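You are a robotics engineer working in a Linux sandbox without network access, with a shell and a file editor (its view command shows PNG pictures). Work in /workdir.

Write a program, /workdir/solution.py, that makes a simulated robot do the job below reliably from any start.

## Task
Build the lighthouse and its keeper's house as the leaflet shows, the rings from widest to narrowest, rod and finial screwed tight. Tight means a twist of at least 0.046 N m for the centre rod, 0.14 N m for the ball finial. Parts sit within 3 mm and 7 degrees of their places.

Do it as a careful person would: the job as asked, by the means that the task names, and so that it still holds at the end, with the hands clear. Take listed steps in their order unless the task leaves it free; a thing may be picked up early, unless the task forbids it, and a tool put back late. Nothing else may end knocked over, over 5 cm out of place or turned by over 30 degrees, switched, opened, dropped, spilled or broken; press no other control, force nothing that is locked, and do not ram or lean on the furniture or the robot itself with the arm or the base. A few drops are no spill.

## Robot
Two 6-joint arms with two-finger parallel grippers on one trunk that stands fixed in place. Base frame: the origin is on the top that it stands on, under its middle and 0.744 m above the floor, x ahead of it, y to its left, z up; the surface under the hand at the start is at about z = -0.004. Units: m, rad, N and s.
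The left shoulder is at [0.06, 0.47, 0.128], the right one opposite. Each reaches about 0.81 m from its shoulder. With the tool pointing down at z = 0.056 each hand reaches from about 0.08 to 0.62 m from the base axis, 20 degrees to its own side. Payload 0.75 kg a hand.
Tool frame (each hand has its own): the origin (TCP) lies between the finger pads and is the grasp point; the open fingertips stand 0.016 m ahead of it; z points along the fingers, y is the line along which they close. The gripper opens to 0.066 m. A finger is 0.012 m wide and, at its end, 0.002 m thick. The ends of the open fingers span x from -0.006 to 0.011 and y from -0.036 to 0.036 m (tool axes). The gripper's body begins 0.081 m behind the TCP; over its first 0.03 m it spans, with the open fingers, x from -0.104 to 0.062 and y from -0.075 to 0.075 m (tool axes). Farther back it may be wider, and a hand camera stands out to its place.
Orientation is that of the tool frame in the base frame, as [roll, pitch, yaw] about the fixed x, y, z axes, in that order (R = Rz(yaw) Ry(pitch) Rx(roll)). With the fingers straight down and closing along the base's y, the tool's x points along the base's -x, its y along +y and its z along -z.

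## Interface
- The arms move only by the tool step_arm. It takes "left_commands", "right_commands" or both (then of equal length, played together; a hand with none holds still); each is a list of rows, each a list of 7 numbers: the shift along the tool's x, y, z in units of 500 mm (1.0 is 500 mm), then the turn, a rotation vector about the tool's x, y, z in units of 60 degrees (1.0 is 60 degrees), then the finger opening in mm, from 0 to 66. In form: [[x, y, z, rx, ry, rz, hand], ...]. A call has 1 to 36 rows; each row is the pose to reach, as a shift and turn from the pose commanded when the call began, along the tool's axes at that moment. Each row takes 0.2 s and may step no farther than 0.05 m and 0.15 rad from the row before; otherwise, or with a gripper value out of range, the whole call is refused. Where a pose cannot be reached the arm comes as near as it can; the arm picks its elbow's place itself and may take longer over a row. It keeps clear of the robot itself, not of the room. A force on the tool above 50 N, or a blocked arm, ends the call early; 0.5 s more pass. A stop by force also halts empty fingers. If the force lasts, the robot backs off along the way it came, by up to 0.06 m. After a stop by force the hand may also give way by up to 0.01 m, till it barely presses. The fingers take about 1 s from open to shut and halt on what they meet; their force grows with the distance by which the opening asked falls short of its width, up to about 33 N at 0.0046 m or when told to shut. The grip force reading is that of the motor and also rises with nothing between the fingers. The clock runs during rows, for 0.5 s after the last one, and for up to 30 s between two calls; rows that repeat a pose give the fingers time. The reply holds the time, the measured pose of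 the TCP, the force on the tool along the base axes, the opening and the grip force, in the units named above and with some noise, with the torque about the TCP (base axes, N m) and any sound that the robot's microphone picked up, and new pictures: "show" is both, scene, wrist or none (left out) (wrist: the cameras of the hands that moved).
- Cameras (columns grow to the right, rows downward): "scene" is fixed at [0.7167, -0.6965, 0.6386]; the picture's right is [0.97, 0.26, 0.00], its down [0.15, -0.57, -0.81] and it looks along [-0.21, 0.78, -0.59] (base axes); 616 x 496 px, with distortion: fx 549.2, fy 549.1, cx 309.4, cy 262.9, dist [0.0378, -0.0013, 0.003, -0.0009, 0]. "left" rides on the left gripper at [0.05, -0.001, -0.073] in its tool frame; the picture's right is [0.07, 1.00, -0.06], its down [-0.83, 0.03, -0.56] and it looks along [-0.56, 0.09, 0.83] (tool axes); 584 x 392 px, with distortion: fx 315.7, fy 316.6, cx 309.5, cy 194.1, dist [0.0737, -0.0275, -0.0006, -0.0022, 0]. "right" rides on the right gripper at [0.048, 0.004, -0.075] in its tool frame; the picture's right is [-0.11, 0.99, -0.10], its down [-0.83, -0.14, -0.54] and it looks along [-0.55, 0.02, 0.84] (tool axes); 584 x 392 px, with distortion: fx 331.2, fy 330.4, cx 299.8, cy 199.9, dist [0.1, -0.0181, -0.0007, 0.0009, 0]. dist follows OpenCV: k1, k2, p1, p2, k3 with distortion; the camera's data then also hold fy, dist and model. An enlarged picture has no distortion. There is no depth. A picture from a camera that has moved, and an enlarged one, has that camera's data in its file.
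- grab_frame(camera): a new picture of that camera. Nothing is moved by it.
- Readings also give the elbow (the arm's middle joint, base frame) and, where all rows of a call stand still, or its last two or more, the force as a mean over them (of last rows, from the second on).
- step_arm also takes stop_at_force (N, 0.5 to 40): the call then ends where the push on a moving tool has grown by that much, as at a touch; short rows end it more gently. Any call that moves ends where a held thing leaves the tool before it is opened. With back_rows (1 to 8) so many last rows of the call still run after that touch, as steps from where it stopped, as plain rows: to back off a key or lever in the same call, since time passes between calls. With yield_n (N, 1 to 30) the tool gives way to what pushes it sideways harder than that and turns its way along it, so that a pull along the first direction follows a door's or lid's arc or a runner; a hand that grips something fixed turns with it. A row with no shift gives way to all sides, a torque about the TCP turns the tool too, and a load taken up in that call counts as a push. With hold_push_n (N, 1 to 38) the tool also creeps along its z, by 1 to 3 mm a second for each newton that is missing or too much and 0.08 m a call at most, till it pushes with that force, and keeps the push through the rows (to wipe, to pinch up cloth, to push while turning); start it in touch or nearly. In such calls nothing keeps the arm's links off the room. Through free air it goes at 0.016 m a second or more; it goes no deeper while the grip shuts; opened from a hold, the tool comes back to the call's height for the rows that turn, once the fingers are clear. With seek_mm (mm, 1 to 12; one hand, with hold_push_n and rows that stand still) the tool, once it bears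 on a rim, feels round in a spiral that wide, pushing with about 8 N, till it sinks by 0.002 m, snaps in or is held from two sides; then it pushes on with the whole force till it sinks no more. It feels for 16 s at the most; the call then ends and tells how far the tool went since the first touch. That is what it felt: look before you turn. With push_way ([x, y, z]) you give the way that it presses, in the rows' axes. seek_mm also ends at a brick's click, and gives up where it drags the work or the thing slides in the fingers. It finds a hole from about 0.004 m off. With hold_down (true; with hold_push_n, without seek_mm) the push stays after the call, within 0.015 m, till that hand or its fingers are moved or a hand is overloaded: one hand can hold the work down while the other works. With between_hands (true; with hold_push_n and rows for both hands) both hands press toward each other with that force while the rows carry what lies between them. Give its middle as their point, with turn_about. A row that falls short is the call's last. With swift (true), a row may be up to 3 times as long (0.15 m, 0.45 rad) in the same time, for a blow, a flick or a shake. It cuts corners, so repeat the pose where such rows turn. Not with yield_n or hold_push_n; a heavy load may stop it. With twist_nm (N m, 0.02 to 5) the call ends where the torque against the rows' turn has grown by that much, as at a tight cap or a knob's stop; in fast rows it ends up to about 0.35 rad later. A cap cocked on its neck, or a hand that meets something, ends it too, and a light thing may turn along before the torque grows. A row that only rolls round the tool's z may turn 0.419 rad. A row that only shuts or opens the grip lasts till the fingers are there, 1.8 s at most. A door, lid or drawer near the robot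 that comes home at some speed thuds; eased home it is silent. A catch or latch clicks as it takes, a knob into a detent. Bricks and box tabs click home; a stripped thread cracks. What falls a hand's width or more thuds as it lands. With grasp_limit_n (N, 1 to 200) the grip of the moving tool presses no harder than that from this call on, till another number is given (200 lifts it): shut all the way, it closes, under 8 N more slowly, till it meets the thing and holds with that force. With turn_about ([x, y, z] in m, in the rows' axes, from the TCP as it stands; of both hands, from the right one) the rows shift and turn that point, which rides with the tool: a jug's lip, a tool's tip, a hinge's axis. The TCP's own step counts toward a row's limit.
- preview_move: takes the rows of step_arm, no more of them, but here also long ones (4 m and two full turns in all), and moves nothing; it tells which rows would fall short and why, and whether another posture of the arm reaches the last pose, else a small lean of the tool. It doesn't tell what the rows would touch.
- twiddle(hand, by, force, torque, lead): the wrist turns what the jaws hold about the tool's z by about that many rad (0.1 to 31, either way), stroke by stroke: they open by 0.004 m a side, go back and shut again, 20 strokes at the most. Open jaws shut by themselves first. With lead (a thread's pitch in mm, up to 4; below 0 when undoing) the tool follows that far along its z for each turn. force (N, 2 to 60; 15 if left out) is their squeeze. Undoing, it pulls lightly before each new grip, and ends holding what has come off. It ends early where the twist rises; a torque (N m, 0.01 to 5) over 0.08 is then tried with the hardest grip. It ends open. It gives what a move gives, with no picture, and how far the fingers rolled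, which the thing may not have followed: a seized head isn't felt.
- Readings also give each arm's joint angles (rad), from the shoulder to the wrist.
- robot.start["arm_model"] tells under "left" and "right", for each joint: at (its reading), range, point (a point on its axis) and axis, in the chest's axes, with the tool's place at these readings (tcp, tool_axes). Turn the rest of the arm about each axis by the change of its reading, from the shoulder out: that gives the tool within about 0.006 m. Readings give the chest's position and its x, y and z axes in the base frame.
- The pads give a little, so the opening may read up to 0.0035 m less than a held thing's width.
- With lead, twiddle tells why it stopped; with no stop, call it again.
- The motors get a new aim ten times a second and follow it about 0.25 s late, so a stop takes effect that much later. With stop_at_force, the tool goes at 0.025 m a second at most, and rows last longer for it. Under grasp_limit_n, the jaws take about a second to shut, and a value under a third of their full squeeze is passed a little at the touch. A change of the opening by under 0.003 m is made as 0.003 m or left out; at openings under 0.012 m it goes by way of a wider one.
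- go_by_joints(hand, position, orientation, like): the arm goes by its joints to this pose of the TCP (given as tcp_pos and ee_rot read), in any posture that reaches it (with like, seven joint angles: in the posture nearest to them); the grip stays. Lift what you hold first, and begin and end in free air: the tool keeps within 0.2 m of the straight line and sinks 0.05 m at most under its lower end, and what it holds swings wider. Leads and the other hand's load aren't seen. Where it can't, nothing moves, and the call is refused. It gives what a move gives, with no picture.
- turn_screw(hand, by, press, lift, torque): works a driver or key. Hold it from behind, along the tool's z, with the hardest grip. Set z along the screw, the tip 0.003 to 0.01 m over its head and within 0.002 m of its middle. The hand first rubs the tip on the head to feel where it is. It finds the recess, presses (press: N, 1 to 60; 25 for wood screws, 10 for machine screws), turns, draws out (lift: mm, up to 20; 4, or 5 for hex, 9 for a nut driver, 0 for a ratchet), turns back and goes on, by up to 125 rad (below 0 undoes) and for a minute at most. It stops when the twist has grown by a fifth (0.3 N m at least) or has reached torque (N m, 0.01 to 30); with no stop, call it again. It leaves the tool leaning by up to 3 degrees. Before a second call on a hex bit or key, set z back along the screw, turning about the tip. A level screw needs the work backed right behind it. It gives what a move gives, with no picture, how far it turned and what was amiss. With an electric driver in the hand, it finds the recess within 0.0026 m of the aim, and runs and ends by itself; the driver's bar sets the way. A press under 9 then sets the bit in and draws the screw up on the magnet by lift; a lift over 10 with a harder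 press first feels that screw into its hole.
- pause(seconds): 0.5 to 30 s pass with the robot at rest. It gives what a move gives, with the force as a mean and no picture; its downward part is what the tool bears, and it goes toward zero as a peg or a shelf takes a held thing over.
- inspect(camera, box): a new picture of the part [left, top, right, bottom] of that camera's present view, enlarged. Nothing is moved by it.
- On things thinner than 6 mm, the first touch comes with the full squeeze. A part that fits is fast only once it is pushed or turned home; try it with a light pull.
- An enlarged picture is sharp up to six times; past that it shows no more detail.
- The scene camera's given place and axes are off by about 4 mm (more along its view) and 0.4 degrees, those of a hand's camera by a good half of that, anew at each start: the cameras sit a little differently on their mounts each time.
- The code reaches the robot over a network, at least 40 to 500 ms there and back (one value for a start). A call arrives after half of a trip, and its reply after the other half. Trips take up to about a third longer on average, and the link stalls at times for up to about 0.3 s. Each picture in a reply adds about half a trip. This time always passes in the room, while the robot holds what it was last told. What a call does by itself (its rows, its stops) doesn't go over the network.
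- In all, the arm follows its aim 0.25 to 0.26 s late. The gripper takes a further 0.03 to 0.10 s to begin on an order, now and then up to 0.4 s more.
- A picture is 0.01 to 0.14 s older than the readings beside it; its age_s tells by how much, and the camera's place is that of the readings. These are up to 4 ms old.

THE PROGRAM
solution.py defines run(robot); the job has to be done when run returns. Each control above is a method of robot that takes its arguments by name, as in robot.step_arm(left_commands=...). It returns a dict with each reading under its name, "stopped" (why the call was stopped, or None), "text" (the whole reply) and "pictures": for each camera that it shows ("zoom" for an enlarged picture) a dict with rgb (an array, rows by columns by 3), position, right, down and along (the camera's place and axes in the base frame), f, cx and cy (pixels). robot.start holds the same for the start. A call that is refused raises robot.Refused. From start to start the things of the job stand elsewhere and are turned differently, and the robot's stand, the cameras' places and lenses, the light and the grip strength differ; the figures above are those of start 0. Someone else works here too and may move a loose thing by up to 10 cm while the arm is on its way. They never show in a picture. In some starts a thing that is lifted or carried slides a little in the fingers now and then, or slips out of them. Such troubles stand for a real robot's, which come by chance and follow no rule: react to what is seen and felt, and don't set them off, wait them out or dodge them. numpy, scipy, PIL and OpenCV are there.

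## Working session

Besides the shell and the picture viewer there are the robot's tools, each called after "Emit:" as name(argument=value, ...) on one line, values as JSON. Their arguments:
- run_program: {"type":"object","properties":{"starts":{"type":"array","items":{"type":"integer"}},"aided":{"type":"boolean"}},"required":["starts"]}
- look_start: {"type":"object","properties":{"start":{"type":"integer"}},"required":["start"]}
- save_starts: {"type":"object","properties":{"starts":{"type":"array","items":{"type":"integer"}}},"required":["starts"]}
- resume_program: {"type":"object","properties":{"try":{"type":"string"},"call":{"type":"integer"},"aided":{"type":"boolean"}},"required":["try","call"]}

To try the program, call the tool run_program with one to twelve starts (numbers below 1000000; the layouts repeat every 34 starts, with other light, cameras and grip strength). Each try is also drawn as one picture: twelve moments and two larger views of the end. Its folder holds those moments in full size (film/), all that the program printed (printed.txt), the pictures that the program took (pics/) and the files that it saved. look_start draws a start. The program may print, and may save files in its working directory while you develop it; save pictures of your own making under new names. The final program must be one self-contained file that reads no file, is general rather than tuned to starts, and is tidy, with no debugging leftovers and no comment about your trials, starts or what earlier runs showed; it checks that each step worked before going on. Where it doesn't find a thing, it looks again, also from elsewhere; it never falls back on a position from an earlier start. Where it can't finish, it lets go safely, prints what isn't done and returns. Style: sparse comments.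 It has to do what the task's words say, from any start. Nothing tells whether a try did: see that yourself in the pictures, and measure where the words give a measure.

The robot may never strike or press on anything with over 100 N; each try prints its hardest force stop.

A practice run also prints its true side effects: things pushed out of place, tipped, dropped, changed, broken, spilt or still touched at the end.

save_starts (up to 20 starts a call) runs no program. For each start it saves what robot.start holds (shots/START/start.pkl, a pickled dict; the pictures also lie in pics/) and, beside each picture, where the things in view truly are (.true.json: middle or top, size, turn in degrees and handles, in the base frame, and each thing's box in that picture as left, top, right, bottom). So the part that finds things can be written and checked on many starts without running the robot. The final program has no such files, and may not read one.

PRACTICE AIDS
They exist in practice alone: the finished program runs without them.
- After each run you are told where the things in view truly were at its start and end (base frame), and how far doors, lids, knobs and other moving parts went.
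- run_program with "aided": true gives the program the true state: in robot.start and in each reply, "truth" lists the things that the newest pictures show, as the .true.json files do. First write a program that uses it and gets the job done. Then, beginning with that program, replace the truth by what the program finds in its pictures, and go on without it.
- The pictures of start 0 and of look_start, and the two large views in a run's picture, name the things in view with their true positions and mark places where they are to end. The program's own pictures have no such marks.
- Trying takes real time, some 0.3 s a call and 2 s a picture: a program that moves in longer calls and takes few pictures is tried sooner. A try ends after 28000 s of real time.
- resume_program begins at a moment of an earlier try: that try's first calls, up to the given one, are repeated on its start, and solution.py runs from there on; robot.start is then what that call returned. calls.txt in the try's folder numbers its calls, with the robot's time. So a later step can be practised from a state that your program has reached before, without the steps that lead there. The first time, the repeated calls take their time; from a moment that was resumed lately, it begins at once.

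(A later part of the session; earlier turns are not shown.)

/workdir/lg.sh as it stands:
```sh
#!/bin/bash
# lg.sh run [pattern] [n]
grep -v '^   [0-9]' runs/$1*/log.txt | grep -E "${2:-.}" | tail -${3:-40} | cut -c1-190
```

```bash
cd /workdir && cat src/h_plan.py src/i_find.py
```

```text
# The fingertips' heights over a part's foot, the best first; how far ahead of the TCP its axis lies; its width (mm).
HOLDS = {'spruce': ((3.5, 7), 7, 31.8), 'house': ((9, 16), 2, 42), 'roof': ((3.5, 8), 6, 56),
         'chimney': ((4, 8), 8, 16.8), 'rod': ((125, 100, 150, 175, 80), 8, 11.8), 'gallery': ((2,), 9, 56),
         'lens': ((8, 12), 7, 22.7), 'glazing': ((15, 20), 6, 35.2), 'cap': ((2.2, 4), 10, 44),
         'finial': ((6, 9), 8, 22.2), **{name: ((6, 12), 6, 57 - 3.2 * k) for k, name in enumerate(RINGS)}}
LEANS = np.array([30, 42, 18, 52, 58, 5, -15, -30, -42, 70, -58, -70, 82, -82, 94, -94, 104]) * DEG
SWING_STEP = 6 * DEG


class Hold:
    """How the tool sits on a part, but for the turns that leave the part the same."""

    def __init__(self, name, T, width, cost=0.0):
        self.T, self.width, self.cost = T, width, cost
        self.turns = np.arange(0, 360, 180 if name in SQUARE else 6 if name == 'rod' else 12) * DEG

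    def grasp(self, turn):
        return pose(R=rz(turn)) @ self.T


def pinch(heading, lean, floor, depth):
    """The tool's pose on an upright part."""
    R = hand_axes(heading, lean)
    tip = min(R[2] @ (x, 0, 16 - depth) for x in (-4.9, 4.9))
    return pose(((floor - tip) * EZ - R @ (1.4, 0, depth)) * MM, R)


def holds_for(thing, lying):
    """All holds in which the part clears the palm, the best first."""
    (floors, depth, width), name, holds = HOLDS[thing.name], thing.name, []
    sides = {'house': [(0, 42, 0), (90, 52, 0)], 'roof': [(90, 56, 0), (0, 50, 2.5)]}.get(name, [(0, width, 0)])
    depth = max(depth, 18.5 - width / 2) if lying else depth
    for (heading, width, extra), (k, floor), (m, lean) in itertools.product(sides, enumerate(floors), enumerate(LEANS)):
        T = pinch(heading * DEG, lean, 1.6 if extra else floor, depth)
        if PALM.distance(apply(inv(T), thing.shape.skin * thing.scale.value) / MM).min() > 3 and not (extra and k):
            holds.append(Hold(name, T, width * thing.scale.value / MM, extra + 0.5 * k + 0.12 * m))
    return sorted(holds, key=lambda hold: hold.cost)


def backed_off(T, by=0.025):
    return shifted(T, by * (EZ - T[:3, 2]))


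class Berth:
    """A pose at which a part is taken or left, and the ways for the arms to get there.

    The part comes down from a height of run; if it slides, it can be let go above its place."""

    def __init__(self, cell, thing, T, run=0.0, slides=False, spares=(16, 9)):
        self.thing, self.T, self.run, self.slides, self.spares = thing, T, run, slides, spares
        self.obstacles = {arm: cell.obstacles(arm, [thing], arms=False) for arm in cell.arms}
        foot = thing.at(T).point(thing.shape.corners)
        self.lying = abs(T[2, 2]) < 0.7 and (foot[:, 2] - cell.level(foot)).min() < 5 * MM
        self.known = {}

    def paths(self, arm, tool):
        """For each posture that serves: its strain, and the postures from the berth up."""
        if norm(apply(tool, (0, 0, -0.2)) - arm.chain.shoulder) > 0.615 or tool[2, 2] > 0.3:
            return
        poses = [shifted(tool, h * EZ) for h in np.linspace(0, self.run, int(np.ceil(self.run / 0.024)) + 1)]
        for q in arm.postures(backed_off(poses[-1])):
            path = [q if arm.room(q) > 0 else None]
            for T in poses[::-1]:
                path.append(None if path[-1] is None else arm.near(T, path[-1]))
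            if path[-1] is not None:
                yield max(arm.strain(q) for q in path), path[::-1]

    def best(self, arm, hold, least=0.006):
        """The cheapest stance with this hold, or None."""
        key = (arm, hold.T.round(4).tobytes(), least)
            options = [(*option, grasp) for grasp in map(hold.grasp, hold.turns)
                       for option in self.paths(arm, self.T @ grasp)]
            best = None
            for strain, path, grasp in sorted(options, key=lambda option: option[0]):
                for k, spare in enumerate(self.spares):
                    if strain + k + 0.35 < (best.cost if best else 12):
                        stance = self.stance(arm, grasp, path, hold.width, spare, strain + k, least)
                        if stance and (best is None or stance.cost < best.cost):
                            best = stance
            self.known[key] = best

    def stance(self, arm, grasp, path, width, spare, cost, least):
        opening, rooms = min(width + spare, 66), []
        for q in path[::-1] if self.slides else path:
            room = self.obstacles[arm].room(arm, q, opening, fingers=0.005)
            if room < least:
                break
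            rooms.append(room)
        if len(rooms) < (min(5, len(path)) if self.slides else len(path)):
            return None
        drop = self.run * (len(path) - len(rooms)) / max(len(path) - 2, 1)
        cost += 0.012 / np.mean(rooms) + 8 * drop + (drop > 0.07)
        return SimpleNamespace(arm=arm, grasp=grasp, path=path, width=width, opening=opening, drop=drop, cost=cost)


def transfer(cell, source, target, barred=(), bound=np.inf):
    """The cheapest way to bring a part from one berth to another in one hold: its cost, and the stance to take it."""
    best = (bound, None)
    first, second = sorted((target, source), key=lambda berth: -len(berth.known))
    for hold, arm in itertools.product(holds_for(source.thing, source.lying), cell.arms):
        cost = hold.cost + 1.5 * sum(arm is other and norm(hold.T[2] - T[2]) < 0.1 for other, T in barred)
        if cost + 1 < best[0] and first.best(arm, hold) and cost + first.best(arm, hold).cost + 0.5 < best[0]:
            if second.best(arm, hold):
                cost += first.best(arm, hold).cost + second.best(arm, hold).cost
                best = min(best, (cost, source.best(arm, hold)), key=lambda option: option[0])
    return best


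def free_berths(cell, thing):
    """Free spots on the mat at which a part can be stood, those that both arms reach first."""
    mat, spots, taken = cell.things['mat'], [], []
    others = cell.obstacles(cell.arms[0], [thing], arms=False).points
    others = others[others[:, 2] < mat.T[2, 3] + 0.1, :2]
    radius = np.linalg.norm(thing.shape.corners[:, :2], axis=1).max()
    for x, y in itertools.product(np.linspace(-1, 1, 21) * (143 - radius), range(-360, 361, 12)):
        T = mat.place(x, y, 6.7)
        free = np.linalg.norm(others - T[:2, 3], axis=1).min() - radius * thing.scale.value
        if free > 0.009:
            spots.append((max(norm(T[:3, 3] - arm.chain.shoulder) for arm in cell.arms) - 2 * min(free, 0.03), T))
    for _, T in sorted(spots, key=lambda spot: spot[0]):
        if all(norm(T[:3, 3] - other) > 0.025 for other in taken):
            taken.append(T[:3, 3])
            for yaw in np.arange(0, 180, 22.5) * DEG if thing.name in SQUARE else [0]:
                yield Berth(cell, thing, T @ pose(R=rz(yaw)), 0.01, spares=(12,))


def route(cell, source, target, barred=()):
    """The stance in which to take a part, and where to bring it: to the target, or first to a spot between."""
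    cost, stance = transfer(cell, source, target, barred)
    best, found = (cost, stance, target), 0
    if cost > 6.5 and source.thing.name != 'rod':
        for berth in itertools.islice(free_berths(cell, source.thing), 160 if source.thing.name in SQUARE else 40):
            second, onward = transfer(cell, berth, target, bound=best[0] - 3)
            if onward:
                cost, stance = transfer(cell, source, berth, barred, best[0] - second - 2)
                best = (cost + second + 2, stance, berth) if stance else best
            found += best[1] is not None
            if found > 12:
                break
    if best[1] is None:
        raise Setback(f'no hand can bring the {source.thing.name} to its place')
    return best[1:]


def widest_swing(cell, thing, floor, depth, opening):
    """The arm and the grasps, clockwise, of the longest stroke round an upright part, and a posture to begin in."""
    best = (0, None, [], None)
    for arm in cell.arms:
        obstacles = cell.obstacles(arm, [thing], arms=False)
        for lean in np.arange(0, 85, 10) * DEG:
            runs = []
            for heading in np.arange(4 * np.pi, 0, -SWING_STEP):
                grasp = pinch(heading, lean, floor, depth)
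                postures = [q for q in arm.postures(thing.T @ grasp) if arm.room(q) > 0.12 and abs(q[4]) > 0.35
                            and obstacles.room(arm, q, opening, fingers=0.012) > 0.014]
                runs = [next((run for run in runs if norm(q - run[-1][1]) < 0.8), []) + [(grasp, q)] for q in postures]
                for run in runs:
                    if len(run) - lean > best[0]:
                        best = (len(run) - lean, arm, [grasp for grasp, _ in run], run[len(run) // 2][1])
    return best[1:]


TABLE = np.array(box(np.arange(0.1, 0.8, 0.03), np.arange(-0.63, 0.64, 0.03), (0, 0.1)))


class Finder(Cell):
    """Finds things anywhere on the table."""

    def survey(self, camera, view, names):
        """Look for things all over a view; gives the names of those still missing."""
        if 'mat' not in self.things and self.find(camera, teal_only(view), ['mat']):
            return names
        missing = self.find(camera, view, ['rock']) if 'rock' in names else []
        if 'leaflet' not in self.things:
            self.find_leaflet(camera, view)
        return missing + self.find(camera, view, [name for name in names if name != 'rock'])

    def search(self, names):
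        """Look for things with the scene camera, then with the hands' cameras; gives the names still missing."""
        for arm in self.arms:
            self.park(arm)
        return self.scout(self.survey(self.scene, self.panorama(self.scene, TABLE, 3), names))

    def scout(self, names):
        for x, y in itertools.product((0.58, 0.38), (0.12, 0.38, -0.38, -0.12)):
            arm, spot = self.arms[y < 0], np.array([x, y, 0.0])
            obstacles = self.obstacles(arm, arms=False)
            options = (self.vantage(arm, obstacles, spot, distance, heading * DEG, lean * DEG) for distance, heading, lean
                       in itertools.product((0.33, 0.42), (0, 30, -30), (-15, 0, 15)) if 'leaflet' in self.things)
            q = next((q for q in options if q is not None), None) if names else None
            if q is not None:
                self.park(self.other(arm))
                arm.opening = 66.0
                self.travel(arm, q)
                view = self.panorama(arm.camera, TABLE, 2)
                self.study_all(arm.camera, view, [thing for thing in self.things.values() if thing.name not in names])
                names = self.survey(arm.camera, view, names)
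        return names

    def vantage(self, arm, obstacles, point, distance, heading, lean):
        """A clear posture from which the hand's camera sees a point past the fingertips, or None."""
        R = hand_axes(heading + np.arctan2(*(point - arm.chain.shoulder)[1::-1]), lean)
        T = pose(point - R @ apply(arm.camera.value, distance * unit([0, -0.15, 1])), R)
        postures = [q for q in arm.postures(T) if arm.room(q) > 0.05 and arm.strain(q) < 3
                    and obstacles.room(arm, q, 66) >= 0.03]
        return min(postures, key=arm.strain, default=None)

    def study_all(self, camera, view, things):
        """Learn from those of the things that are in plain view; gives the names of any that are not there."""
        gone = []
        for thing in things:
            points = thing.point(thing.shape.corners)
            if thing.name in ('rock', *SEATS) and self.sight(camera, points, [thing]) > 0.9:
                if view.inside(view.project(points)).all() and not self.study(camera, view, thing):
                    gone.append(thing.name)
        return gone

    def find_leaflet(self, camera, view):
        view.T, mat = camera.T, self.things['mat']
        S = np.diag(np.r_[spread((35, 35, 1), (1, 1, 4)), 0.02] ** 2)
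        fits = [track(view, self.model('leaflet', mat.place(x=-235) @ pose(R=rz(turn))), S, [])
                for turn in np.arange(-15, 16, 3) * DEG]
        self.put('leaflet', max(fits, key=lambda fit: fit.merit).thing.T, spread(3, 1))

    def on_rock(self, P):
        rock = self.things.get('rock')
        return np.zeros(len(P), bool) if rock is None else rock.shape.distance(rock.local(P) * (1, 1, 0) + 8 * EZ) < 0

    def laid(self, name, way, spot):
        """A model that rests over a spot, and how unsure its pose is."""
        at = np.r_[spot, 0][None]
        if name == 'mat':
            z, sigma = 0, spread((8, 8, 0.1), (0.05, 0.05, 1.5))
        elif name == 'rock':
            z, sigma = MAT, spread((8, 8, 0.3), (0.1, 0.1, 5))
        elif self.on_rock(at)[0]:
            z, sigma = MAT + ROCK_TOP * self.scale.value, spread((6, 6, 1.5), (5, 5, 6))
        else:
            radius = np.ptp(shape_of(name).corners @ way[:2, :3].T, axis=0).max() / 2 * KIT_SCALE
            outside = self.off_mat(at)[0]
            z, sigma = MAT * (outside < 0), spread((6, 6, 0.7), (1.5, 1.5, 6))
            if -6 * MM < outside < radius + 6 * MM:
                z, sigma = 0.6 * MAT, spread((6, 6, 2.5), (9, 9, 6))
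        thing = self.model(name, shifted(way, np.r_[spot, z]))
        thing.parent = self.table
        return thing, sigma

    def sightings(self, camera, view, chart, screens, name, upset, count):
        """Fits of one part to the blobs of its colour."""
        ways, shape = ways_to_lie(name, upset), shape_of(name)
        large = np.ptp(shape.corners, axis=0).max() > 100
        footprints = [apply(T, shape.corners * KIT_SCALE)[:, :2] for T in (ways if large else ways[:1])]
        fits = []
        for spot, contrasts in chart.blobs(TINTS[name], footprints, count // 6 if large else count):
            guesses = []
            for k in np.argsort(-contrasts)[:6] if large else range(len(ways)):
                guess = self.laid(name, ways[k], spot)[0]
                _, uv, normal, _ = view.outline(guess, spacing=5.0)
                if len(uv) >= 8:
                    origin = guess.T[:3, 3]
                    pixels = view.f / norm(origin - view.T[:3, 3])
                    shrink = max(2, round(pixels * 1.2 * MM))
                    score = view.match(uv, normal, 20 * MM * pixels, shrink)
                    for cell, value in peaks(score, 2, 3 if large else 1):
                        at = view.on_level(view.project(origin) + (cell - len(score) // 2) * shrink, origin[2])
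                        guesses.append((value, k, spot + (at - origin)[:2], len(uv)))
            for value, k, at, whole in sorted(guesses, key=lambda guess: -guess[0])[:10 if large else 4]:
                if value > 0.2:
                    guess, sigma = self.laid(name, ways[k], at)
                    S = self.belief.between(guess, camera) + np.diag(np.r_[sigma, 0.008] ** 2)
                    fit = Fit(view, guess, S, view.in_front(guess, screens, 10), (20, 9, 5, 4) if large else (9, 5, 4))
                    fit.sigma = sigma
                    fit.rank = (fit.merit + min(contrasts.max() - 0.35, 0) + 0.5 * min(fit.count / whole - 0.5, 0)
                                - 0.05 * upset + 0.1 * (name in ('mat', 'rock', 'gallery')))
                    fits.append(fit)
        return fits

    def charts(self, view, screens, names):
        level = self.table.T[2, 3]
        if names == ['mat']:
            yield Chart(view, level + MAT, screens, lambda P: P[:, 0] > 0)
            return
        yield Chart(view, level + 0.018, screens, lambda P: self.off_mat(P) < (0.16 if len(names) > 4 else 0.3))
        if len(names) <= 4 and names != ['rock']:
            yield Chart(view, level + 0.035, [thing for thing in screens if thing.name != 'rock'], self.on_rock)

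    def find(self, camera, view, names):
        """Take on the plainest sightings first; gives the names of the things still missing."""
        names = list(names)
        for count, upsets, least in ((12, [False], 0.8), (30, [False, True], 0.66)):
            if not names:
                break
            view.T = camera.T
            screens = [thing for thing in self.screens(camera) if not {thing.name, thing.root.name} & {*names, 'mat'}]
            fits = [fit for chart in self.charts(view, screens, names) for name in names for upset in upsets
                    for fit in self.sightings(camera, view, chart, screens, name, upset, count)]
            for fit in sorted(fits, key=lambda fit: -fit.rank):
                middle = fit.thing.point(fit.thing.shape.corners.mean(0))[None]
                if fit.thing.name in names and fit.rank > least:
                    if all(other.distance(middle)[0] > 2 * MM for other in screens):
                        names.remove(fit.thing.name)
                        screens.append(self.adopt(camera, view, fit))
        return names

    def adopt(self, camera, view, fit):
        found, since = fit.thing, camera.T @ inv(view.T)
        thing = self.put(found.name, since @ fit.prior, fit.sigma)
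        self.belief.learn(thing, camera, found.at(since @ found.T), fit.info)
        if thing.name == 'rod' and 'rests' not in self.things:
            self.put_rests()
        return thing

    def put_rests(self):
        rod = self.things['rod'].T
        self.put('rests', pose((*rod[:2, 3], self.table.T[2, 3] + MAT), rz(np.arctan2(rod[1, 2], rod[0, 2]))),
                 spread(1, 1))
```

```bash
cd /workdir && cat src/j_hand.py src/k_fit.py src/l_job.py exp/hook.py exp/full.py
```

```text
SQUEEZE = {'spruce': 25, 'house': 30, 'roof': 30, 'chimney': 25, 'rod': 200, 'glazing': 8}


class Lost(Setback):
    """Things are not where they were thought to be."""

    def __init__(self, *names):
        super().__init__('lost sight of the ' + ' and the '.join(names))
        self.names = list(names)


class Handler(Finder):
    """Picks parts up and puts them down by sight."""

    def calibrate(self, arm):
        """Learn the arm's faults by looking at its own fingers and, from several sides, at the rock."""
        rock, seen = self.things['rock'], 0
        self.park(self.other(arm))
        for distance, heading, lean in ((0.3, 0, 5), (0.26, 45, 10), (0.22, -45, 10), (0.2, 20, 35), (0.17, -15, 20),
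                                        (0.36, 25, 15), (0.36, -25, 15), (0.27, 0, 30)):
            q = self.vantage(arm, self.obstacles(arm), rock.T[:3, 3], distance, heading * DEG, lean * DEG)
            if q is not None and seen < 3:
                arm.opening = 66.0 if seen % 2 == 0 else 40.0
                self.travel(arm, q)
                view = self.overview(arm.camera)
                seen += bool(self.study(arm.camera, view, rock))
                self.study(arm.camera, view, self.fingers(arm))
                self.study_all(arm.camera, view, [thing for thing in self.things.values() if thing is not rock])
        self.look(self.scene, [self.fingers(arm)], apply(arm.T, np.array(box((-15, 15), (-45, 45), (-25, 16))) * MM))

    def fingers(self, arm):
        return Thing(f'{arm.side} fingers', finger_shape(round(arm.width, 1)), pose(), Scale(MM), arm)

    def witness(self, arm, things, points):
        """Bring an idle hand to where its camera sees the points across the scene camera's line of sight."""
        middle, obstacles, options = points.mean(0), self.obstacles(arm), []
        for distance, heading, lean in itertools.product((0.3, 0.24, 0.38), (0, -25, 25, -50, 50), (25, 10, 40)):
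            q = self.vantage(arm, obstacles, middle, distance, heading * DEG, lean * DEG)
            if q is not None:
                T = arm.true_pose(q) @ arm.camera.value
                across = np.sin(angle(T[:3, 3] - middle, self.scene.T[:3, 3] - middle))
                blocks = np.any([part.hides(self.scene.T[:3, 3], points, 10) for part in arm.parts(q, 66)], 0).mean()
                worth = 2 * self.sight(arm.camera, points, things, T) + min(across, 0.8) - blocks
                options.append((worth - 0.05 * arm.strain(q) - 0.004 * len(options), q))
        if options:
            arm.opening = 66.0
            self.travel(arm, max(options, key=lambda option: option[0])[1])

    def pick(self, thing, stance):
        arm = stance.arm
        self.park(self.other(arm))
        arm.opening = stance.opening
        self.travel(arm, stance.path[-1])
        self.belief.loosen(thing, spread((2, 2, 0), (0, 0, 2)))
        for by in (0.01, 0, 0, 0):
            if not self.look(arm.camera, [thing]):
                raise Lost(thing.name)
            goal = backed_off(thing.T @ stance.grasp, by)
            q = arm.near(goal)
            if q is None or self.obstacles(arm, [thing]).room(arm, q, stance.opening, fingers=0.005) < 0.002:
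                raise Setback(f'no room to take the {thing.name}')
            if norm(gap(arm.T, goal)[:3]) < 1.3 * MM:
                break
            arm.glide(goal, 0.006)
        if thing.name == 'rod' and norm((thing.T - self.things['rests'].T)[:2, 3]) < 0.02:
            self.put_rests()
        arm.grip(0.0, SQUEEZE.get(thing.name, 18))
        if not -4.5 < arm.width - stance.width < 2:
            raise Lost(thing.name)
        held = inv(arm.T) @ thing.T
        pinched = apply(held, apply(stance.grasp, (1.4 * MM, 0, 6 * MM)) * EZ)
        self.belief.hang(thing, arm, spread((1, 0.5, 1), (2, 3, 2)), arm.T @ shifted(held, -pinched[1] * EY))
        arm.held = thing
        lifted = shifted(arm.T, 0.03 * EZ)
        arm.glide(lifted if arm.line(lifted) else backed_off(arm.T, 0.02), 0.008)
        self.check_hold(arm)

    def check_hold(self, arm):
        self.belief.loosen(arm.held, spread((1, 0, 1), (0.5, 2, 0.5)))
        if arm.width < 5 or not (self.look(arm.camera, [arm.held]) or self.look(self.scene, [arm.held])):
            raise Lost(arm.held.name)

    def carry(self, arm, berth):
        """Bring the held part over a berth, as it now sits in the hand; gives the stance."""
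        for _ in range(3):
            sits = arm.held.value
            stance = berth.best(arm, Hold(arm.held.name, inv(sits), arm.width + 1), 0.002)
            if stance is None:
                break
            self.travel(arm, stance.path[-1])
            self.check_hold(arm)
            if angle(sits[:3, 2], arm.held.value[:3, 2]) < 4 * DEG and norm((sits - arm.held.value)[:3, 3]) < 6 * MM:
                return stance
        raise Setback(f'the {arm.held.name} sits badly in the hand')

    def tool_for(self, arm, target):
        """The nearest tool pose at which the held part is at the target."""
        held = arm.held.T
        if arm.held.name in SQUARE:
            R = min((target[:3, :3] @ rz(a) for a in (0, np.pi)), key=lambda R: norm(R - held[:3, :3]))
        else:
            R = swing(held[:3, 2], target[:3, 2]) @ held[:3, :3]
        return pose(target[:3, 3], R) @ inv(arm.held.value)

    def let_go(self, arm, stance, base, T, sigma):
        thing, arm.held = arm.held, None
        self.belief.hang(thing, base, sigma, T)
        arm.grip(stance.opening)
        arm.glide(arm.true_pose(stance.path[-1]))

    def set_down(self, arm, berth):
        thing, stance = arm.held, self.carry(arm, berth)
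        arm.glide(self.tool_for(arm, shifted(berth.T, 0.008 * EZ)))
        self.regard([thing], thing.point(thing.shape.corners))
        for depth in (0.002, 0.006, 0.01):
            goal = self.tool_for(arm, shifted(berth.T, -depth * EZ))
            arm.glide(goal, 0.003, learn=0)
            if (arm.T - goal)[2, 3] > 2 * MM:
                break
        self.let_go(arm, stance, self.table, thing.T, spread((2, 2, 1), 2))
        if not self.regard([thing], thing.point(thing.shape.corners)):
            raise Lost(thing.name)


class Fitter(Handler):
    """Fits parts on their pegs, on the rod and on the threads."""

    def seat(self, name, height=0.0):
        base, at, _ = SEATS[name]
        return self.things[base].place(*at) @ pose(height * EZ)

    def run_of(self, name):
        return SEATS[name][2] * self.scale.value

    def berth(self, thing):
        name = thing.name
        return Berth(self, thing, self.seat(name), self.run_of(name) + 4 * MM, name in RINGS, (8,))

    def offset(self, thing):
        return (inv(self.seat(thing.name)) @ thing.T)[:3, 3]

    def around(self, name, low, high):
        return apply(self.seat(name), box((-0.025, 0, 0.025), (-0.025, 0, 0.025), np.linspace(low, high, 3)))

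    def watch(self, thing, points):
        """Look at a part and what it goes on."""
        base = self.things[SEATS[thing.name][0]]
        stack = list(dict.fromkeys([base.root, base, thing]))
        self.belief.loosen(base.root, spread((0.5, 0.5, 0), (0, 0, 0.3)))
        self.belief.loosen(thing, spread(0.3, 0.4))
        found = self.regard(stack, points)
        if thing.name not in found or not found - {thing.name}:
            raise Lost(thing.name if thing.name not in found else 'rock')

    def thread(self, arm, depth, within):
        """Line the held part up over its peg or rod and lower it till it is on by about this depth."""
        thing = arm.held
        name, run = thing.name, self.run_of(thing.name)
        points = self.around(name, max(run - 0.025, 0.003), run + 0.03)
        self.witness(self.other(arm), [thing, self.things[SEATS[name][0]]], points)
        self.watch(thing, np.vstack([points, thing.point(thing.shape.corners.clip(None, 30))]))
        for _ in range(5):
            for _ in range(4):
                arm.glide(self.tool_for(arm, self.seat(name, run + 3 * MM)), 0.006)
                self.watch(thing, points)
                if norm(self.offset(thing)[:2]) < within:
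                    break
            arm.glide(self.tool_for(arm, self.seat(name, max(run - depth, 0))), 0.003, learn=0)
            self.watch(thing, points)
            if self.offset(thing)[2] < max(run - depth, 0) + 3 * MM:
                return
            arm.glide(shifted(arm.T, 0.006 * EZ), 0.004, learn=0)
        raise Setback(f'the {name} does not go on')

    def press_home(self, arm):
        thing, points = arm.held, self.around(arm.held.name, 0.003, 0.03)
        arm.glide(self.tool_for(arm, self.seat(thing.name)), 0.003, learn=0)
        for force in (6, 12, 20, 28, 34):
            before = arm.T[2, 3]
            arm.press(force)
            self.watch(thing, points)
            if self.offset(thing)[2] < 1.2 * MM and before - arm.T[2, 3] < 0.5 * MM and force > 6:
                return

    def fit(self, arm):
        thing = arm.held
        name, base = thing.name, self.things[SEATS[thing.name][0]]
        stance = self.carry(arm, self.berth(thing))
        if name in PEGGED + SCREWED:
            self.thread(arm, 5.5 * MM, 0.7 * MM)
            if name in PEGGED:
                self.press_home(arm)
            self.let_go(arm, stance, base, thing.T, spread(1, 1.5))
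        else:
            self.thread(arm, 20 * MM, 1.2 * MM)
            arm.glide(self.tool_for(arm, self.seat(name, stance.drop)), 0.007, learn=0)
            self.let_go(arm, stance, base, self.seat(name), spread((1, 1, 3), 1.5))
        self.check(thing, 8 * MM if name in SCREWED else 2.2 * MM)

    def check(self, thing, height):
        points = self.around(thing.name, 0.003, 0.03)
        self.watch(thing, np.vstack([points, thing.point(thing.shape.corners)]))
        offset, seat = self.offset(thing), self.seat(thing.name)
        turn = abs(wrap(2 * yaw_of(inv(seat) @ thing.T))) / 2 * (thing.name in SQUARE)
        if norm(offset[:2]) > 2.2 * MM or offset[2] > height or max(angle(thing.T[:3, 2], seat[:3, 2]), turn) > 5 * DEG:
            raise Setback(f'the {thing.name} does not sit right')

    def screw(self, thing):
        """Run a part down its thread with a light grip, then turn it with the hardest till the pads slip."""
        turner = Turner(self, thing)
        turned, heights = 0.0, [(0.0, self.offset(thing)[2])]
        while turned < 12 * 2 * np.pi:
            turned += turner.stroke(8)
            heights.append((turned, self.offset(thing)[2]))
            earlier = [height for at, height in heights if at < turned - 5]
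            if heights[-1][1] < 1.8 * MM and earlier and earlier[-1] - heights[-1][1] < 0.3 * MM:
                break
        else:
            raise Setback(f'the {thing.name} does not run down its thread')
        turned = 0.0
        while turned < 3.5:
            turned += turner.stroke(200)
        turner.leave()
        self.check(thing, 2.2 * MM)


class Turner:
    """Turns an upright part clockwise, stroke by stroke, by swinging a hand round it."""

    def __init__(self, cell, thing):
        self.cell, self.thing, self.rock = cell, thing, thing.root
        _, depth, width = HOLDS[thing.name]
        floor = ROD_TOP * cell.scale.value / MM - 20 if thing.name == 'rod' else 6
        self.opening = width + 14
        self.arm, self.grasps, middle = widest_swing(cell, thing, floor, depth - 2, self.opening)
        if len(self.grasps) < 5:
            raise Setback(f'no room to turn the {thing.name}')
        self.head = np.array(box((-12, 12), (-12, 12), (floor - 5, floor + 30))) * MM
        arm, half = self.arm, len(self.grasps) // 2
        cell.park(cell.other(arm))
        arm.opening = self.opening
        self.entry = arm.near(backed_off(thing.T @ self.grasps[half]), middle)
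        if self.entry is None:
            self.entry = arm.near(thing.T @ self.grasps[half] @ pose(-0.04 * EZ), middle)
        cell.travel(arm, self.entry)
        self.points = cell.around(thing.name, 0.003, 0.03)
        cell.witness(cell.other(arm), [thing, thing.parent], self.points)
        self.peer()
        arm.glide(thing.T @ self.grasps[half], 0.006)
        self.peer()
        self.sweep(self.grasps[half:])
        self.peer()

    def peer(self):
        self.cell.look(self.arm.camera, [self.thing], apply(self.thing.T, self.head))

    def sweep(self, grasps, **options):
        path = [self.arm.q]
        for grasp in grasps:
            q = self.arm.near(self.thing.T @ grasp, path[-1])
            path.append(path[-1] if q is None else q)
        if self.arm.follow(path[1:] + path[-1:], learn=0, **options)['stopped']:
            raise Setback(f'the hand was stopped while it turned the {self.thing.name}')

    def stroke(self, squeeze):
        arm, cell = self.arm, self.cell
        self.sweep(self.grasps[::-1])
        self.peer()
        self.sweep(self.grasps[:2])
        arm.grip(0.0, squeeze)
        self.sweep(self.grasps[2:])
        arm.grip(self.opening)
        cell.belief.loosen(self.rock, spread((1.5, 1.5, 0), (0, 0, 1.5)))
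        cell.watch(self.thing, self.points)
        return (len(self.grasps) - 2) * SWING_STEP

    def leave(self):
        self.sweep(self.grasps[:len(self.grasps) // 2 - 1:-1])
        self.arm.glide(self.arm.true_pose(self.entry))


class Builder(Fitter):
    """Does the leaflet's steps in order, and tries again where one goes wrong."""

    def __init__(self, robot):
        super().__init__(robot)
        self.todo, self.lost, self.barred = list(SEATS), ['rock', *SEATS], []
        self.raw = list(self.arms)

    def build(self):
        for arm in self.raw:
            arm.jump(arm.q - [0, 0.35, 0, 0, 0, 0])
        for arm in self.raw:
            arm.jump(self.parked(arm))
        failures = 0
        while self.todo:
            try:
                self.step(self.todo[0])
                self.todo.pop(0)
                failures, self.barred = 0, []
            except Setback as setback:
                failures += 1
                self.recover(setback)
                if failures > 7:
                    raise

    def step(self, name):
        if {name, 'rock'} & {*self.lost}:
            self.lost = self.search(self.lost)
        if {name, 'rock'} & {*self.lost}:
            raise Lost(*self.lost)
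        while self.raw:
            self.calibrate(self.raw.pop())
        thing = self.things[name]
        while thing.parent is self.table:
            target = self.berth(thing)
            stance, berth = route(self, Berth(self, thing, thing.T), target, self.barred)
            self.barred.append((stance.arm, stance.grasp))
            self.pick(thing, stance)
            if berth is target:
                self.fit(stance.arm)
            else:
                self.set_down(stance.arm, berth)
                self.barred.pop()
        if name in SCREWED:
            self.screw(thing)

    def recover(self, setback):
        raise setback


import pickle, time, traceback, sys, os, types
np.set_printoptions(precision=1,suppress=True,linewidth=200)
LOG=None
def log(*a):
    global LOG
    LOG=LOG or open('log.txt','w');print(*a,file=LOG,flush=True)
TRUE={'rock base':'rock','gallery':'gallery','beacon lens':'lens','lamp glazing':'glazing','tower roof':'cap','keeper house':'house','house roof':'roof','chimney':'chimney','toy spruce':'spruce'}
class Tap:
    def __init__(s,robot): s.r=robot;s.start=robot.start;s.Refused=robot.Refused;s.log=[];s.truth={};s.n=0;s.clock=0;s.cell=None;s.eat(robot.start)
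    def eat(s,r):
        for t in r.get('truth') or []:
            n=TRUE.get(t['name'])
            if t['name']=='tower ring' and s.cell: n=min(RINGS,key=lambda m:abs(2*shape_of(m).corners[:,0].max()*s.cell.scale.value-t['size'][0]))
            if n: s.truth[n]=t
    def __getattr__(s,k):
        def f(**a):
            r=getattr(s.r,k)(**a);s.n+=1;s.eat(r);s.clock=r.get('clock',s.clock)
            if k not in('inspect','grab_frame'):
                s.last=r
                s.log.append((s.n,k,{x:y for x,y in r.items() if x not in('pictures','truth','text')}))
                extra=[l for l in r['text'].split('\n') if l.strip() and not l.startswith(('left_','right_','chest','clock'))]
                extra=[l for l in extra if 'joints allow' not in l and not l.startswith(('stops so far','stopped in'))]
                if r['stopped'] or extra: log(f'!   [{s.n} {k}]',r['stopped'] or '',' / '.join(extra)[:300])
            return r
        return f
def hooked(Base):
    class Dev(Base):
        def __init__(s,robot,ck=None):
            tap=Tap(robot)
            if ck:
                class U(pickle.Unpickler):
                    def persistent_load(u,i): return tap if i=='robot' else shape_of(i[1]) if i[0]=='shape' else globals()[i[1]]
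                tap.n,tap.truth,d=U(open(ck,'rb')).load();s.__dict__.update(d)
            else: super().__init__(tap)
            tap.cell=s;s.view=None;s.t0=time.time()
        def save(s):
            s.flush();shapes={id(t.shape):n for n,t in s.things.items()}
            class P(pickle.Pickler):
                def persistent_id(p,o):
                    if o is s.robot: return 'robot'
                    if id(o) in shapes: return ('shape',shapes[id(o)])
                    if isinstance(o,type) and globals().get(o.__name__) is o: return ('class',o.__name__)
            with open(f'ck{s.robot.n}.pkl','wb') as f: P(f).dump((s.robot.n,s.robot.truth,s.__dict__))
        def say(s,*a): log(f'#{s.robot.n} t{s.robot.clock:.0f} r{time.time()-s.t0:.0f}',*a)
        def flush(s):
            if s.view is not None: cv2.imwrite(s.file,s.im[...,::-1],[1,85])
            s.view=s.im=None
        def snap(s,camera,box):
            s.flush();s.view=v=super().snap(camera,box);s.im=v.rgb.copy();s.file=f'L{s.robot.n:04d}{camera.name[0]}.jpg';return v
        def err(s,t):
            tr=s.robot.truth.get(t.name)
            if tr is None: return ''
            c=t.shape.corners;top=max([c[:,2].max()]+[z+h for _,z,h in t.shape.wires])
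            return f"err{(t.point((c.min(0)+(*c.max(0)[:2],top))/2)-tr['centre'])/MM} tilt {angle(t.T[:3,2],EZ)/DEG:.1f}/{tr.get('tilt',0)}"
        def study(s,camera,view,thing,*a,**k):
            global track
            t0=track;got=[]
            def track(*a): got.append(t0(*a));return got[-1]
            view.T=camera.T;before=thing.at(thing.T)
            try: ok=super().study(camera,view,thing,*a,**k)
            finally: track=t0
            if not got: return ok
            f=ok or got[0]
            if view is s.view:
                oth=view.in_front(before,s.screens(camera),20)
                for t,col,sp in((before,(255,255,0),14),(f.thing,(0,255,0) if ok else (255,0,255),7)):
                    for u in view.outline(t,oth,sp)[1]: cv2.circle(s.im,(int(u[0]),int(u[1])),0 if sp>9 else 1,col,-1)
            if f.count: log(f'   {s.robot.n}{camera.name[0]} {thing.name:8s}{"" if ok else " NO"}{"" if f is got[0] else " MOVED"} sh{f.share:.2f} n{f.count} su{f.surprise:.0f} d{gap(before.T,f.thing.T)/spread(1,1)}',s.err(thing))
            return ok
        def finish(s):
            s.flush();pickle.dump(dict(log=s.robot.log),open('log.pkl','wb'))
    return Dev
def resumed(robot,Base):
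    import glob
    want=[l.split() for l in open('/workdir/resume.txt') if l.strip()]
    me=os.getcwd().split('start')[-1].split('_')[0]
    ck=[w[0] for w in want if w[0].split('start')[-1].split('/')[0].split('_')[0]==me] if robot.start['clock']>0 else []
    return hooked(Base)(robot,'/workdir/runs/'+ck[-1] if ck else None)
def traced(Base):
    class T(Base):
        def step(s,n):
            s.save();s.say('STEP',n);super().step(n);t=s.things[n];r=s.things['rock'];tr=s.robot.truth.get('rock',{})
            s.say('DONE',n,s.offset(t)/MM,'rock',r.T[:2,3]/MM,'%.1f'%(yaw_of(r.T)/DEG))
        def pick(s,t,st):
            s.say('pick',st.arm.side,'lean %.0f cost %.1f'%(np.arctan2(-st.grasp[2,0],-st.grasp[2,2])/DEG,st.cost));super().pick(t,st);s.say('width %.1f/%.1f sq %.0f'%(st.arm.width,st.width,st.arm.squeeze),gap(inv(st.grasp),t.value)/spread(1,1))
        def watch(s,t,P):
            super().watch(t,P);r=s.things['rock']
            log('   ',s.robot.n,sys._getframe(1).f_code.co_name,s.offset(t)/MM,'tilt %.1f'%(angle(t.T[:3,2],s.seat(t.name)[:3,2])/DEG),'rock',r.T[:2,3]/MM,'%.1f'%(yaw_of(r.T)/DEG),t.parent.force if isinstance(t.parent,Arm) else '')
        def let_go(s,arm,st,*a): s.say('let go drop %.0f'%(st.drop/MM));super().let_go(arm,st,*a)
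        def recover(s,e): s.say('SETBACK',e,'<',' '.join(f.name for f in traceback.extract_tb(e.__traceback__)[2:]));super().recover(e)
        def panorama(s,cam,*a):
            v=super().panorama(cam,*a);s.flush()
            if 'mat' not in s.things:
                me=os.getcwd().split('start')[-1];cv2.imwrite(f'/workdir/pano/{me}.png',v.rgb[...,::-1])
                pickle.dump(dict(f=v.f,cx=v.centre[0],cy=v.centre[1],T=v.T,start=s.robot.start),open(f'/workdir/pano/{me}.pkl','wb'))
            else: cv2.imwrite(f'P{s.robot.n:04d}.jpg',v.rgb[...,::-1])
            return v
        def survey(s,cam,v,names):
            m=super().survey(cam,v,names);s.say('survey',cam.name,len(names),'missing',m);return m
    return T
def run(robot):
    c=resumed(robot,traced(Builder))
    try:
        c.build()
        for a in c.arms: c.park(a)
        c.say('FINISHED')
    except Exception: log(traceback.format_exc())
    c.save();c.finish()
```

```bash
cd /workdir && ./lg.sh 022_start72 . 70; ls runs/022_start72 | head -30; ls runs | tail -20
```

```text
    137 thread [-0.3 -0.6  9.3] tilt 0.4 rock [432.  -57.6] 78.9 [ 25.3 -25.   -3.6]
    141 thread [ 0.6 -0.3  2. ] tilt 0.2 rock [431.9 -57.7] 78.9 [ 5.4 -6.5  3.8]
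    146 press_home [-0.1 -0.3 -0.4] tilt 0.2 rock [431.9 -57.7] 79.0 [ 2.3 -2.1  2.9]
    150 press_home [-0.2 -0.3 -0.6] tilt 0.3 rock [432.  -57.9] 79.0 [0.3 0.5 4.5]
#150 t202 r282 let go drop 0
    155 check [-0.6 -0.1 -0.5] tilt 0.3 rock [432.  -57.7] 79.2 
#155 t206 r290 DONE house [-0.6 -0.1 -0.5] rock [432.  -57.7] 79.2
#155 t206 r290 STEP roof
#155 t206 r290 pick right lean 30 cost 0.9
#166 t232 r310 width 54.3/55.4 sq 32 [-0.3 -0.2 -0.5  0.1 -0.3  0.1]
    173 thread [ -3.6 -12.7  62.2] tilt 0.9 rock [431.9 -57.8] 79.4 [-3.6 -4.5  2.2]
    177 thread [ 0.6 -0.6 10.7] tilt 0.1 rock [431.9 -57.7] 79.2 [1.2 2.5 5.4]
    181 thread [ 0.3 -0.1 10.8] tilt 0.1 rock [431.9 -57.7] 79.1 [-7.1 -9.   1. ]
    185 thread [ 0.5 -0.4  1.9] tilt 0.1 rock [431.7 -57.8] 78.9 [-0.5  0.1  5. ]
    190 press_home [-0.5  0.5 -0.1] tilt 0.1 rock [432.  -57.2] 79.1 [-0.4  2.2  3.7]
    194 press_home [-0.4  0.5 -0.2] tilt 0.1 rock [432.1 -57.3] 79.1 [-5.  -7.2  2.1]
#194 t267 r370 let go drop 0
    199 check [-0.3  0.4 -0.3] tilt 0.0 rock [432.  -57.2] 79.2 
#199 t272 r376 DONE roof [-0.3  0.4 -0.3] rock [432.  -57.2] 79.2
#199 t272 r376 STEP chimney
#199 t272 r378 pick left lean 42 cost 0.9
#211 t295 r396 width 14.0/16.6 sq 24 [ 0.2  0.1  0.2 -0.   0.1 -0.2]
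    217 thread [14.7  5.7 53.4] tilt 0.4 rock [431.9 -57.7] 79.3 [ 19.  -17.7   0.7]
    221 thread [ 0.1  0.4 11. ] tilt 0.3 rock [431.9 -57.7] 79.4 [-14.6  17.5   0.5]
    225 thread [-0.8  0.1  6.1] tilt 0.5 rock [431.9 -58.3] 79.5 [ 4.6 -4.3  8. ]
    230 thread [1.2 2.6 8.9] tilt 0.3 rock [431.9 -58.4] 79.5 [-15.4  17.7  -2.1]
    234 thread [ 0.   1.5 10.7] tilt 0.3 rock [431.9 -58.4] 79.5 [-16.   16.3  -2.4]
    238 thread [ 0.  -0.7 11.3] tilt 0.1 rock [432.  -58.3] 79.5 [-12.7  13.1  -0.3]
    242 thread [0.3 0.  3.3] tilt 0.4 rock [432.  -58.2] 79.5 [ 4.9 -4.2  6.1]
    247 press_home [-0.2 -0.5  0.2] tilt 0.1 rock [432.1 -58.2] 79.5 [-16.3  18.9  -0.2]
    251 press_home [-0.3 -0.5 -0.2] tilt 0.1 rock [432.1 -58.7] 79.5 [-12.7  15.5  -0.2]
#251 t329 r463 let go drop 0
    256 check [-0.4 -0.5 -0.1] tilt 0.4 rock [432.1 -58.7] 79.5 
#256 t334 r469 DONE chimney [-0.4 -0.5 -0.1] rock [432.1 -58.7] 79.5
#256 t334 r469 STEP rod
#256 t334 r472 pick right lean 52 cost 1.4
#266 t360 r492 width 10.1/11.7 sq 33 [-0.9  0.2  1.1  0.2  0.6  0.3]
    272 thread [-24.   -5.5  52. ] tilt 3.5 rock [432.2 -58.7] 79.3 [11.2  8.1 -1.7]
    275 thread [-0.4 -0.1 12.6] tilt 0.1 rock [432.3 -58.8] 79.4 [2.1 0.3 5.2]
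    278 thread [2.3 1.6 3.9] tilt 0.2 rock [432.5 -60.9] 79.3 [2.4 0.6 4.3]
#278 t381 r521 let go drop 0
    283 check [2.1 1.1 4. ] tilt 0.1 rock [432. -62.] 79.2 
#283 t386 r529 SETBACK the rod does not sit right < step fit check
Traceback (most recent call last):
  File "solution.py", line 1972, in run
    c.build()
    ~~~~~~~^^
  File "solution.py", line 1840, in build
    self.recover(setback)
    ~~~~~~~~~~~~^^^^^^^^^
  File "solution.py", line 1958, in recover
    def recover(s,e): s.say('SETBACK',e,'<',' '.join(f.name for f in traceback.extract_tb(e.__traceback__)[2:]));super().recover(e)
                                                                                                                 ~~~~~~~~~~~~~~~^^^
  File "solution.py", line 1866, in recover
    raise setback
  File "solution.py", line 1835, in build
    self.step(self.todo[0])
    ~~~~~~~~~^^^^^^^^^^^^^^
  File "solution.py", line 1950, in step
    s.save();s.say('STEP',n);super().step(n);t=s.things[n];r=s.things['rock'];tr=s.robot.truth.get('rock',{})
                             ~~~~~~~~~~~~^^^
  File "solution.py", line 1858, in step
    self.fit(stance.arm)
    ~~~~~~~~^^^^^^^^^^^^
  File "solution.py", line 1735, in fit
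    self.check(thing, 8 * MM if name in SCREWED else 2.2 * MM)
    ~~~~~~~~~~^^^^^^^^^^^^^^^^^^^^^^^^^^^^^^^^^^^^^^^^^^^^^^^^
  File "solution.py", line 1743, in check
    raise Setback(f'the {thing.name} does not sit right')
<run_path>.Setback: the rod does not sit right
L0005s.jpg
L0006s.jpg
L0007s.jpg
L0008s.jpg
L0009s.jpg
L0010s.jpg
L0011s.jpg
L0012s.jpg
L0013s.jpg
L0015r.jpg
L0017r.jpg
L0019r.jpg
L0020s.jpg
L0023l.jpg
L0025l.jpg
L0027l.jpg
L0028s.jpg
L0031r.jpg
L0033r.jpg
L0035r.jpg
L0037r.jpg
L0040r.jpg
L0042r.jpg
L0044l.jpg
L0045r.jpg
L0047l.jpg
L0048r.jpg
L0050l.jpg
L0051r.jpg
L0053l.jpg
014_start69
014_start72
014_start76
014_start77
014_start80
014_start90
015_start69
016_start68
016_start72
017_start68
017_start72
017_start73
018_start68
019_start68
020_start68
020_start73
021_start68
022_start68
022_start69
022_start72
```

```bash
cd /workdir && awk '/STEP rod/{f=1} f' runs/022_start72/log.txt | head -70 | cut -c1-170; ls runs/022_start72 | grep -E 'L02(7|8)'; cat mont.py
```

```text
#256 t334 r469 STEP rod
#256 t334 r472 pick right lean 52 cost 1.4
   259r rod      sh0.99 n112 su7 d[-1.6 -7.7 -1.2 -0.4 -0.2  0.3] 
   261r rod      sh1.00 n95 su0 d[ 0.1 -0.2 -1.2 -0.2  0.  -0.1] 
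   263r rod      sh1.00 n86 su0 d[ 0.3 -0.2 -0.6 -0.2  0.  -0.1] 
   266r rod      sh1.00 n73 su0 d[-0.1  0.   0.   0.8 -0.1  0.1] 
#266 t360 r492 width 10.1/11.7 sq 33 [-0.9  0.2  1.1  0.2  0.6  0.3]
   269r rod      sh0.99 n76 su3 d[ 0.1 -1.1  0.1 -3.4  0.  -0.1] 
   271s rock     sh0.91 n186 su8 d[ 0.1 -0.2  0.   0.2  0.1 -0.2] err[ 4.3 -5.4  4.1] tilt 0.2/0
   271s rod      sh1.00 n73 su1 d[-0.4 -1.1 -2.2  0.  -0.1  0.1] 
   272l rock     sh0.91 n156 su6 d[ 0.6  1.3  0.5 -0.2 -0.5 -0.3] err[ 4.3 -5.4  4.2] tilt 0.2/0
   272l rod      sh1.00 n52 su1 d[-0.2  0.5 -0.6  0.2  0.3  0. ] 
    272 thread [-24.   -5.5  52. ] tilt 3.5 rock [432.2 -58.7] 79.3 [11.2  8.1 -1.7]
   274s rock     sh0.93 n165 su6 d[ 0.   0.   0.1  0.1  0.1 -0. ] err[ 4.3 -5.3  4.2] tilt 0.2/0
   274s rod      sh1.00 n65 su0 d[-0.5 -0.2 -0.6 -0.1  0.1  0. ] 
   275l rock     sh0.92 n138 su5 d[ 0.3  0.1  0.6  0.1 -0.2  0.3] err[ 4.4 -5.4  4.1] tilt 0.2/0
   275l rod      sh1.00 n68 su1 d[-0.1 -0.2 -0.   0.2  0.3  0.1] 
    275 thread [-0.4 -0.1 12.6] tilt 0.1 rock [432.3 -58.8] 79.4 [2.1 0.3 5.2]
   277s rock     sh0.94 n160 su15 d[ 0.  -1.9  0.  -0.1  0.2 -0. ] err[ 4.4 -2.2  4.1] tilt 0.2/0
   277s rod      sh0.99 n66 su21 d[ 0.6 -1.5 -1.8 -0.  -0.1 -0.1] 
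   278l rock     sh0.92 n126 su11 d[ 0.4 -0.6  0.1  0.  -0.2 -0. ] err[ 4.6 -2.6  3.8] tilt 0.2/0
   278l rod      sh0.73 n74 su1 d[ 0.1 -0.3  0.1  0.   0.1  0. ] 
    278 thread [2.3 1.6 3.9] tilt 0.2 rock [432.5 -60.9] 79.3 [2.4 0.6 4.3]
#278 t381 r521 let go drop 0
   281s rock     sh0.82 n92 su3 d[-0.5 -0.7  0.  -0.2  0.1 -0. ] err[ 4.1 -3.2  3.8] tilt 0.2/0
   281s rod      sh1.00 n88 su1 d[ 0.4 -0.3 -0.5 -0.5 -0.  -0. ] 
   282l rock     sh0.91 n70 su3 d[-0.1 -0.5  0.1 -0.1 -0.1 -0.2] err[ 4.1 -3.6  3.9] tilt 0.2/0
   282l rod      sh0.91 n137 su0 d[ 0.1 -0.2  0.1  0.   0.2 -0. ] 
   283r rod      sh0.91 n106 su5 d[ 0.8  0.6  3.4  0.6 -0.5  0.1] 
    283 check [2.1 1.1 4. ] tilt 0.1 rock [432. -62.] 79.2 
#283 t386 r529 SETBACK the rod does not sit right < step fit check
Traceback (most recent call last):
  File "solution.py", line 1972, in run
    c.build()
    ~~~~~~~^^
  File "solution.py", line 1840, in build
    self.recover(setback)
    ~~~~~~~~~~~~^^^^^^^^^
  File "solution.py", line 1958, in recover
    def recover(s,e): s.say('SETBACK',e,'<',' '.join(f.name for f in traceback.extract_tb(e.__traceback__)[2:]));super().recover(e)
                                                                                                                 ~~~~~~~~~~~~~~~^^^
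  File "solution.py", line 1866, in recover
    raise setback
  File "solution.py", line 1835, in build
    self.step(self.todo[0])
    ~~~~~~~~~^^^^^^^^^^^^^^
  File "solution.py", line 1950, in step
    s.save();s.say('STEP',n);super().step(n);t=s.things[n];r=s.things['rock'];tr=s.robot.truth.get('rock',{})
                             ~~~~~~~~~~~~^^^
  File "solution.py", line 1858, in step
    self.fit(stance.arm)
    ~~~~~~~~^^^^^^^^^^^^
  File "solution.py", line 1735, in fit
    self.check(thing, 8 * MM if name in SCREWED else 2.2 * MM)
    ~~~~~~~~~~^^^^^^^^^^^^^^^^^^^^^^^^^^^^^^^^^^^^^^^^^^^^^^^^
  File "solution.py", line 1743, in check
    raise Setback(f'the {thing.name} does not sit right')
<run_path>.Setback: the rod does not sit right

L0271s.jpg
L0272l.jpg
L0274s.jpg
L0275l.jpg
L0277s.jpg
L0278l.jpg
L0281s.jpg
L0282l.jpg
L0283r.jpg
import sys
from PIL import Image, ImageDraw
def mont(files,out,cols=3,scale=1.0):
    ims=[Image.open(f).convert('RGB') for f in files]
    if scale!=1: ims=[i.resize((int(i.width*scale),int(i.height*scale)),Image.LANCZOS) for i in ims]
    w=max(i.width for i in ims);h=max(i.height for i in ims)
    rows=(len(ims)+cols-1)//cols
    W=Image.new('RGB',(w*cols,h*rows))
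    for k,i in enumerate(ims):
        W.paste(i,((k%cols)*w,(k//cols)*h))
        ImageDraw.Draw(W).text(((k%cols)*w+2,(k//cols)*h+2),files[k].split('/')[-1][:-4],fill=(255,0,255))
    W.save(out)
if __name__=='__main__':
    mont(sys.argv[4:],sys.argv[1],int(sys.argv[2]),float(sys.argv[3]))
```

```bash
cd /workdir && python3 mont.py /tmp/m.png 3 0.8 runs/022_start72/L02{74s,75l,77s,78l,81s,82l}.jpg
```

```text
(no output)
```

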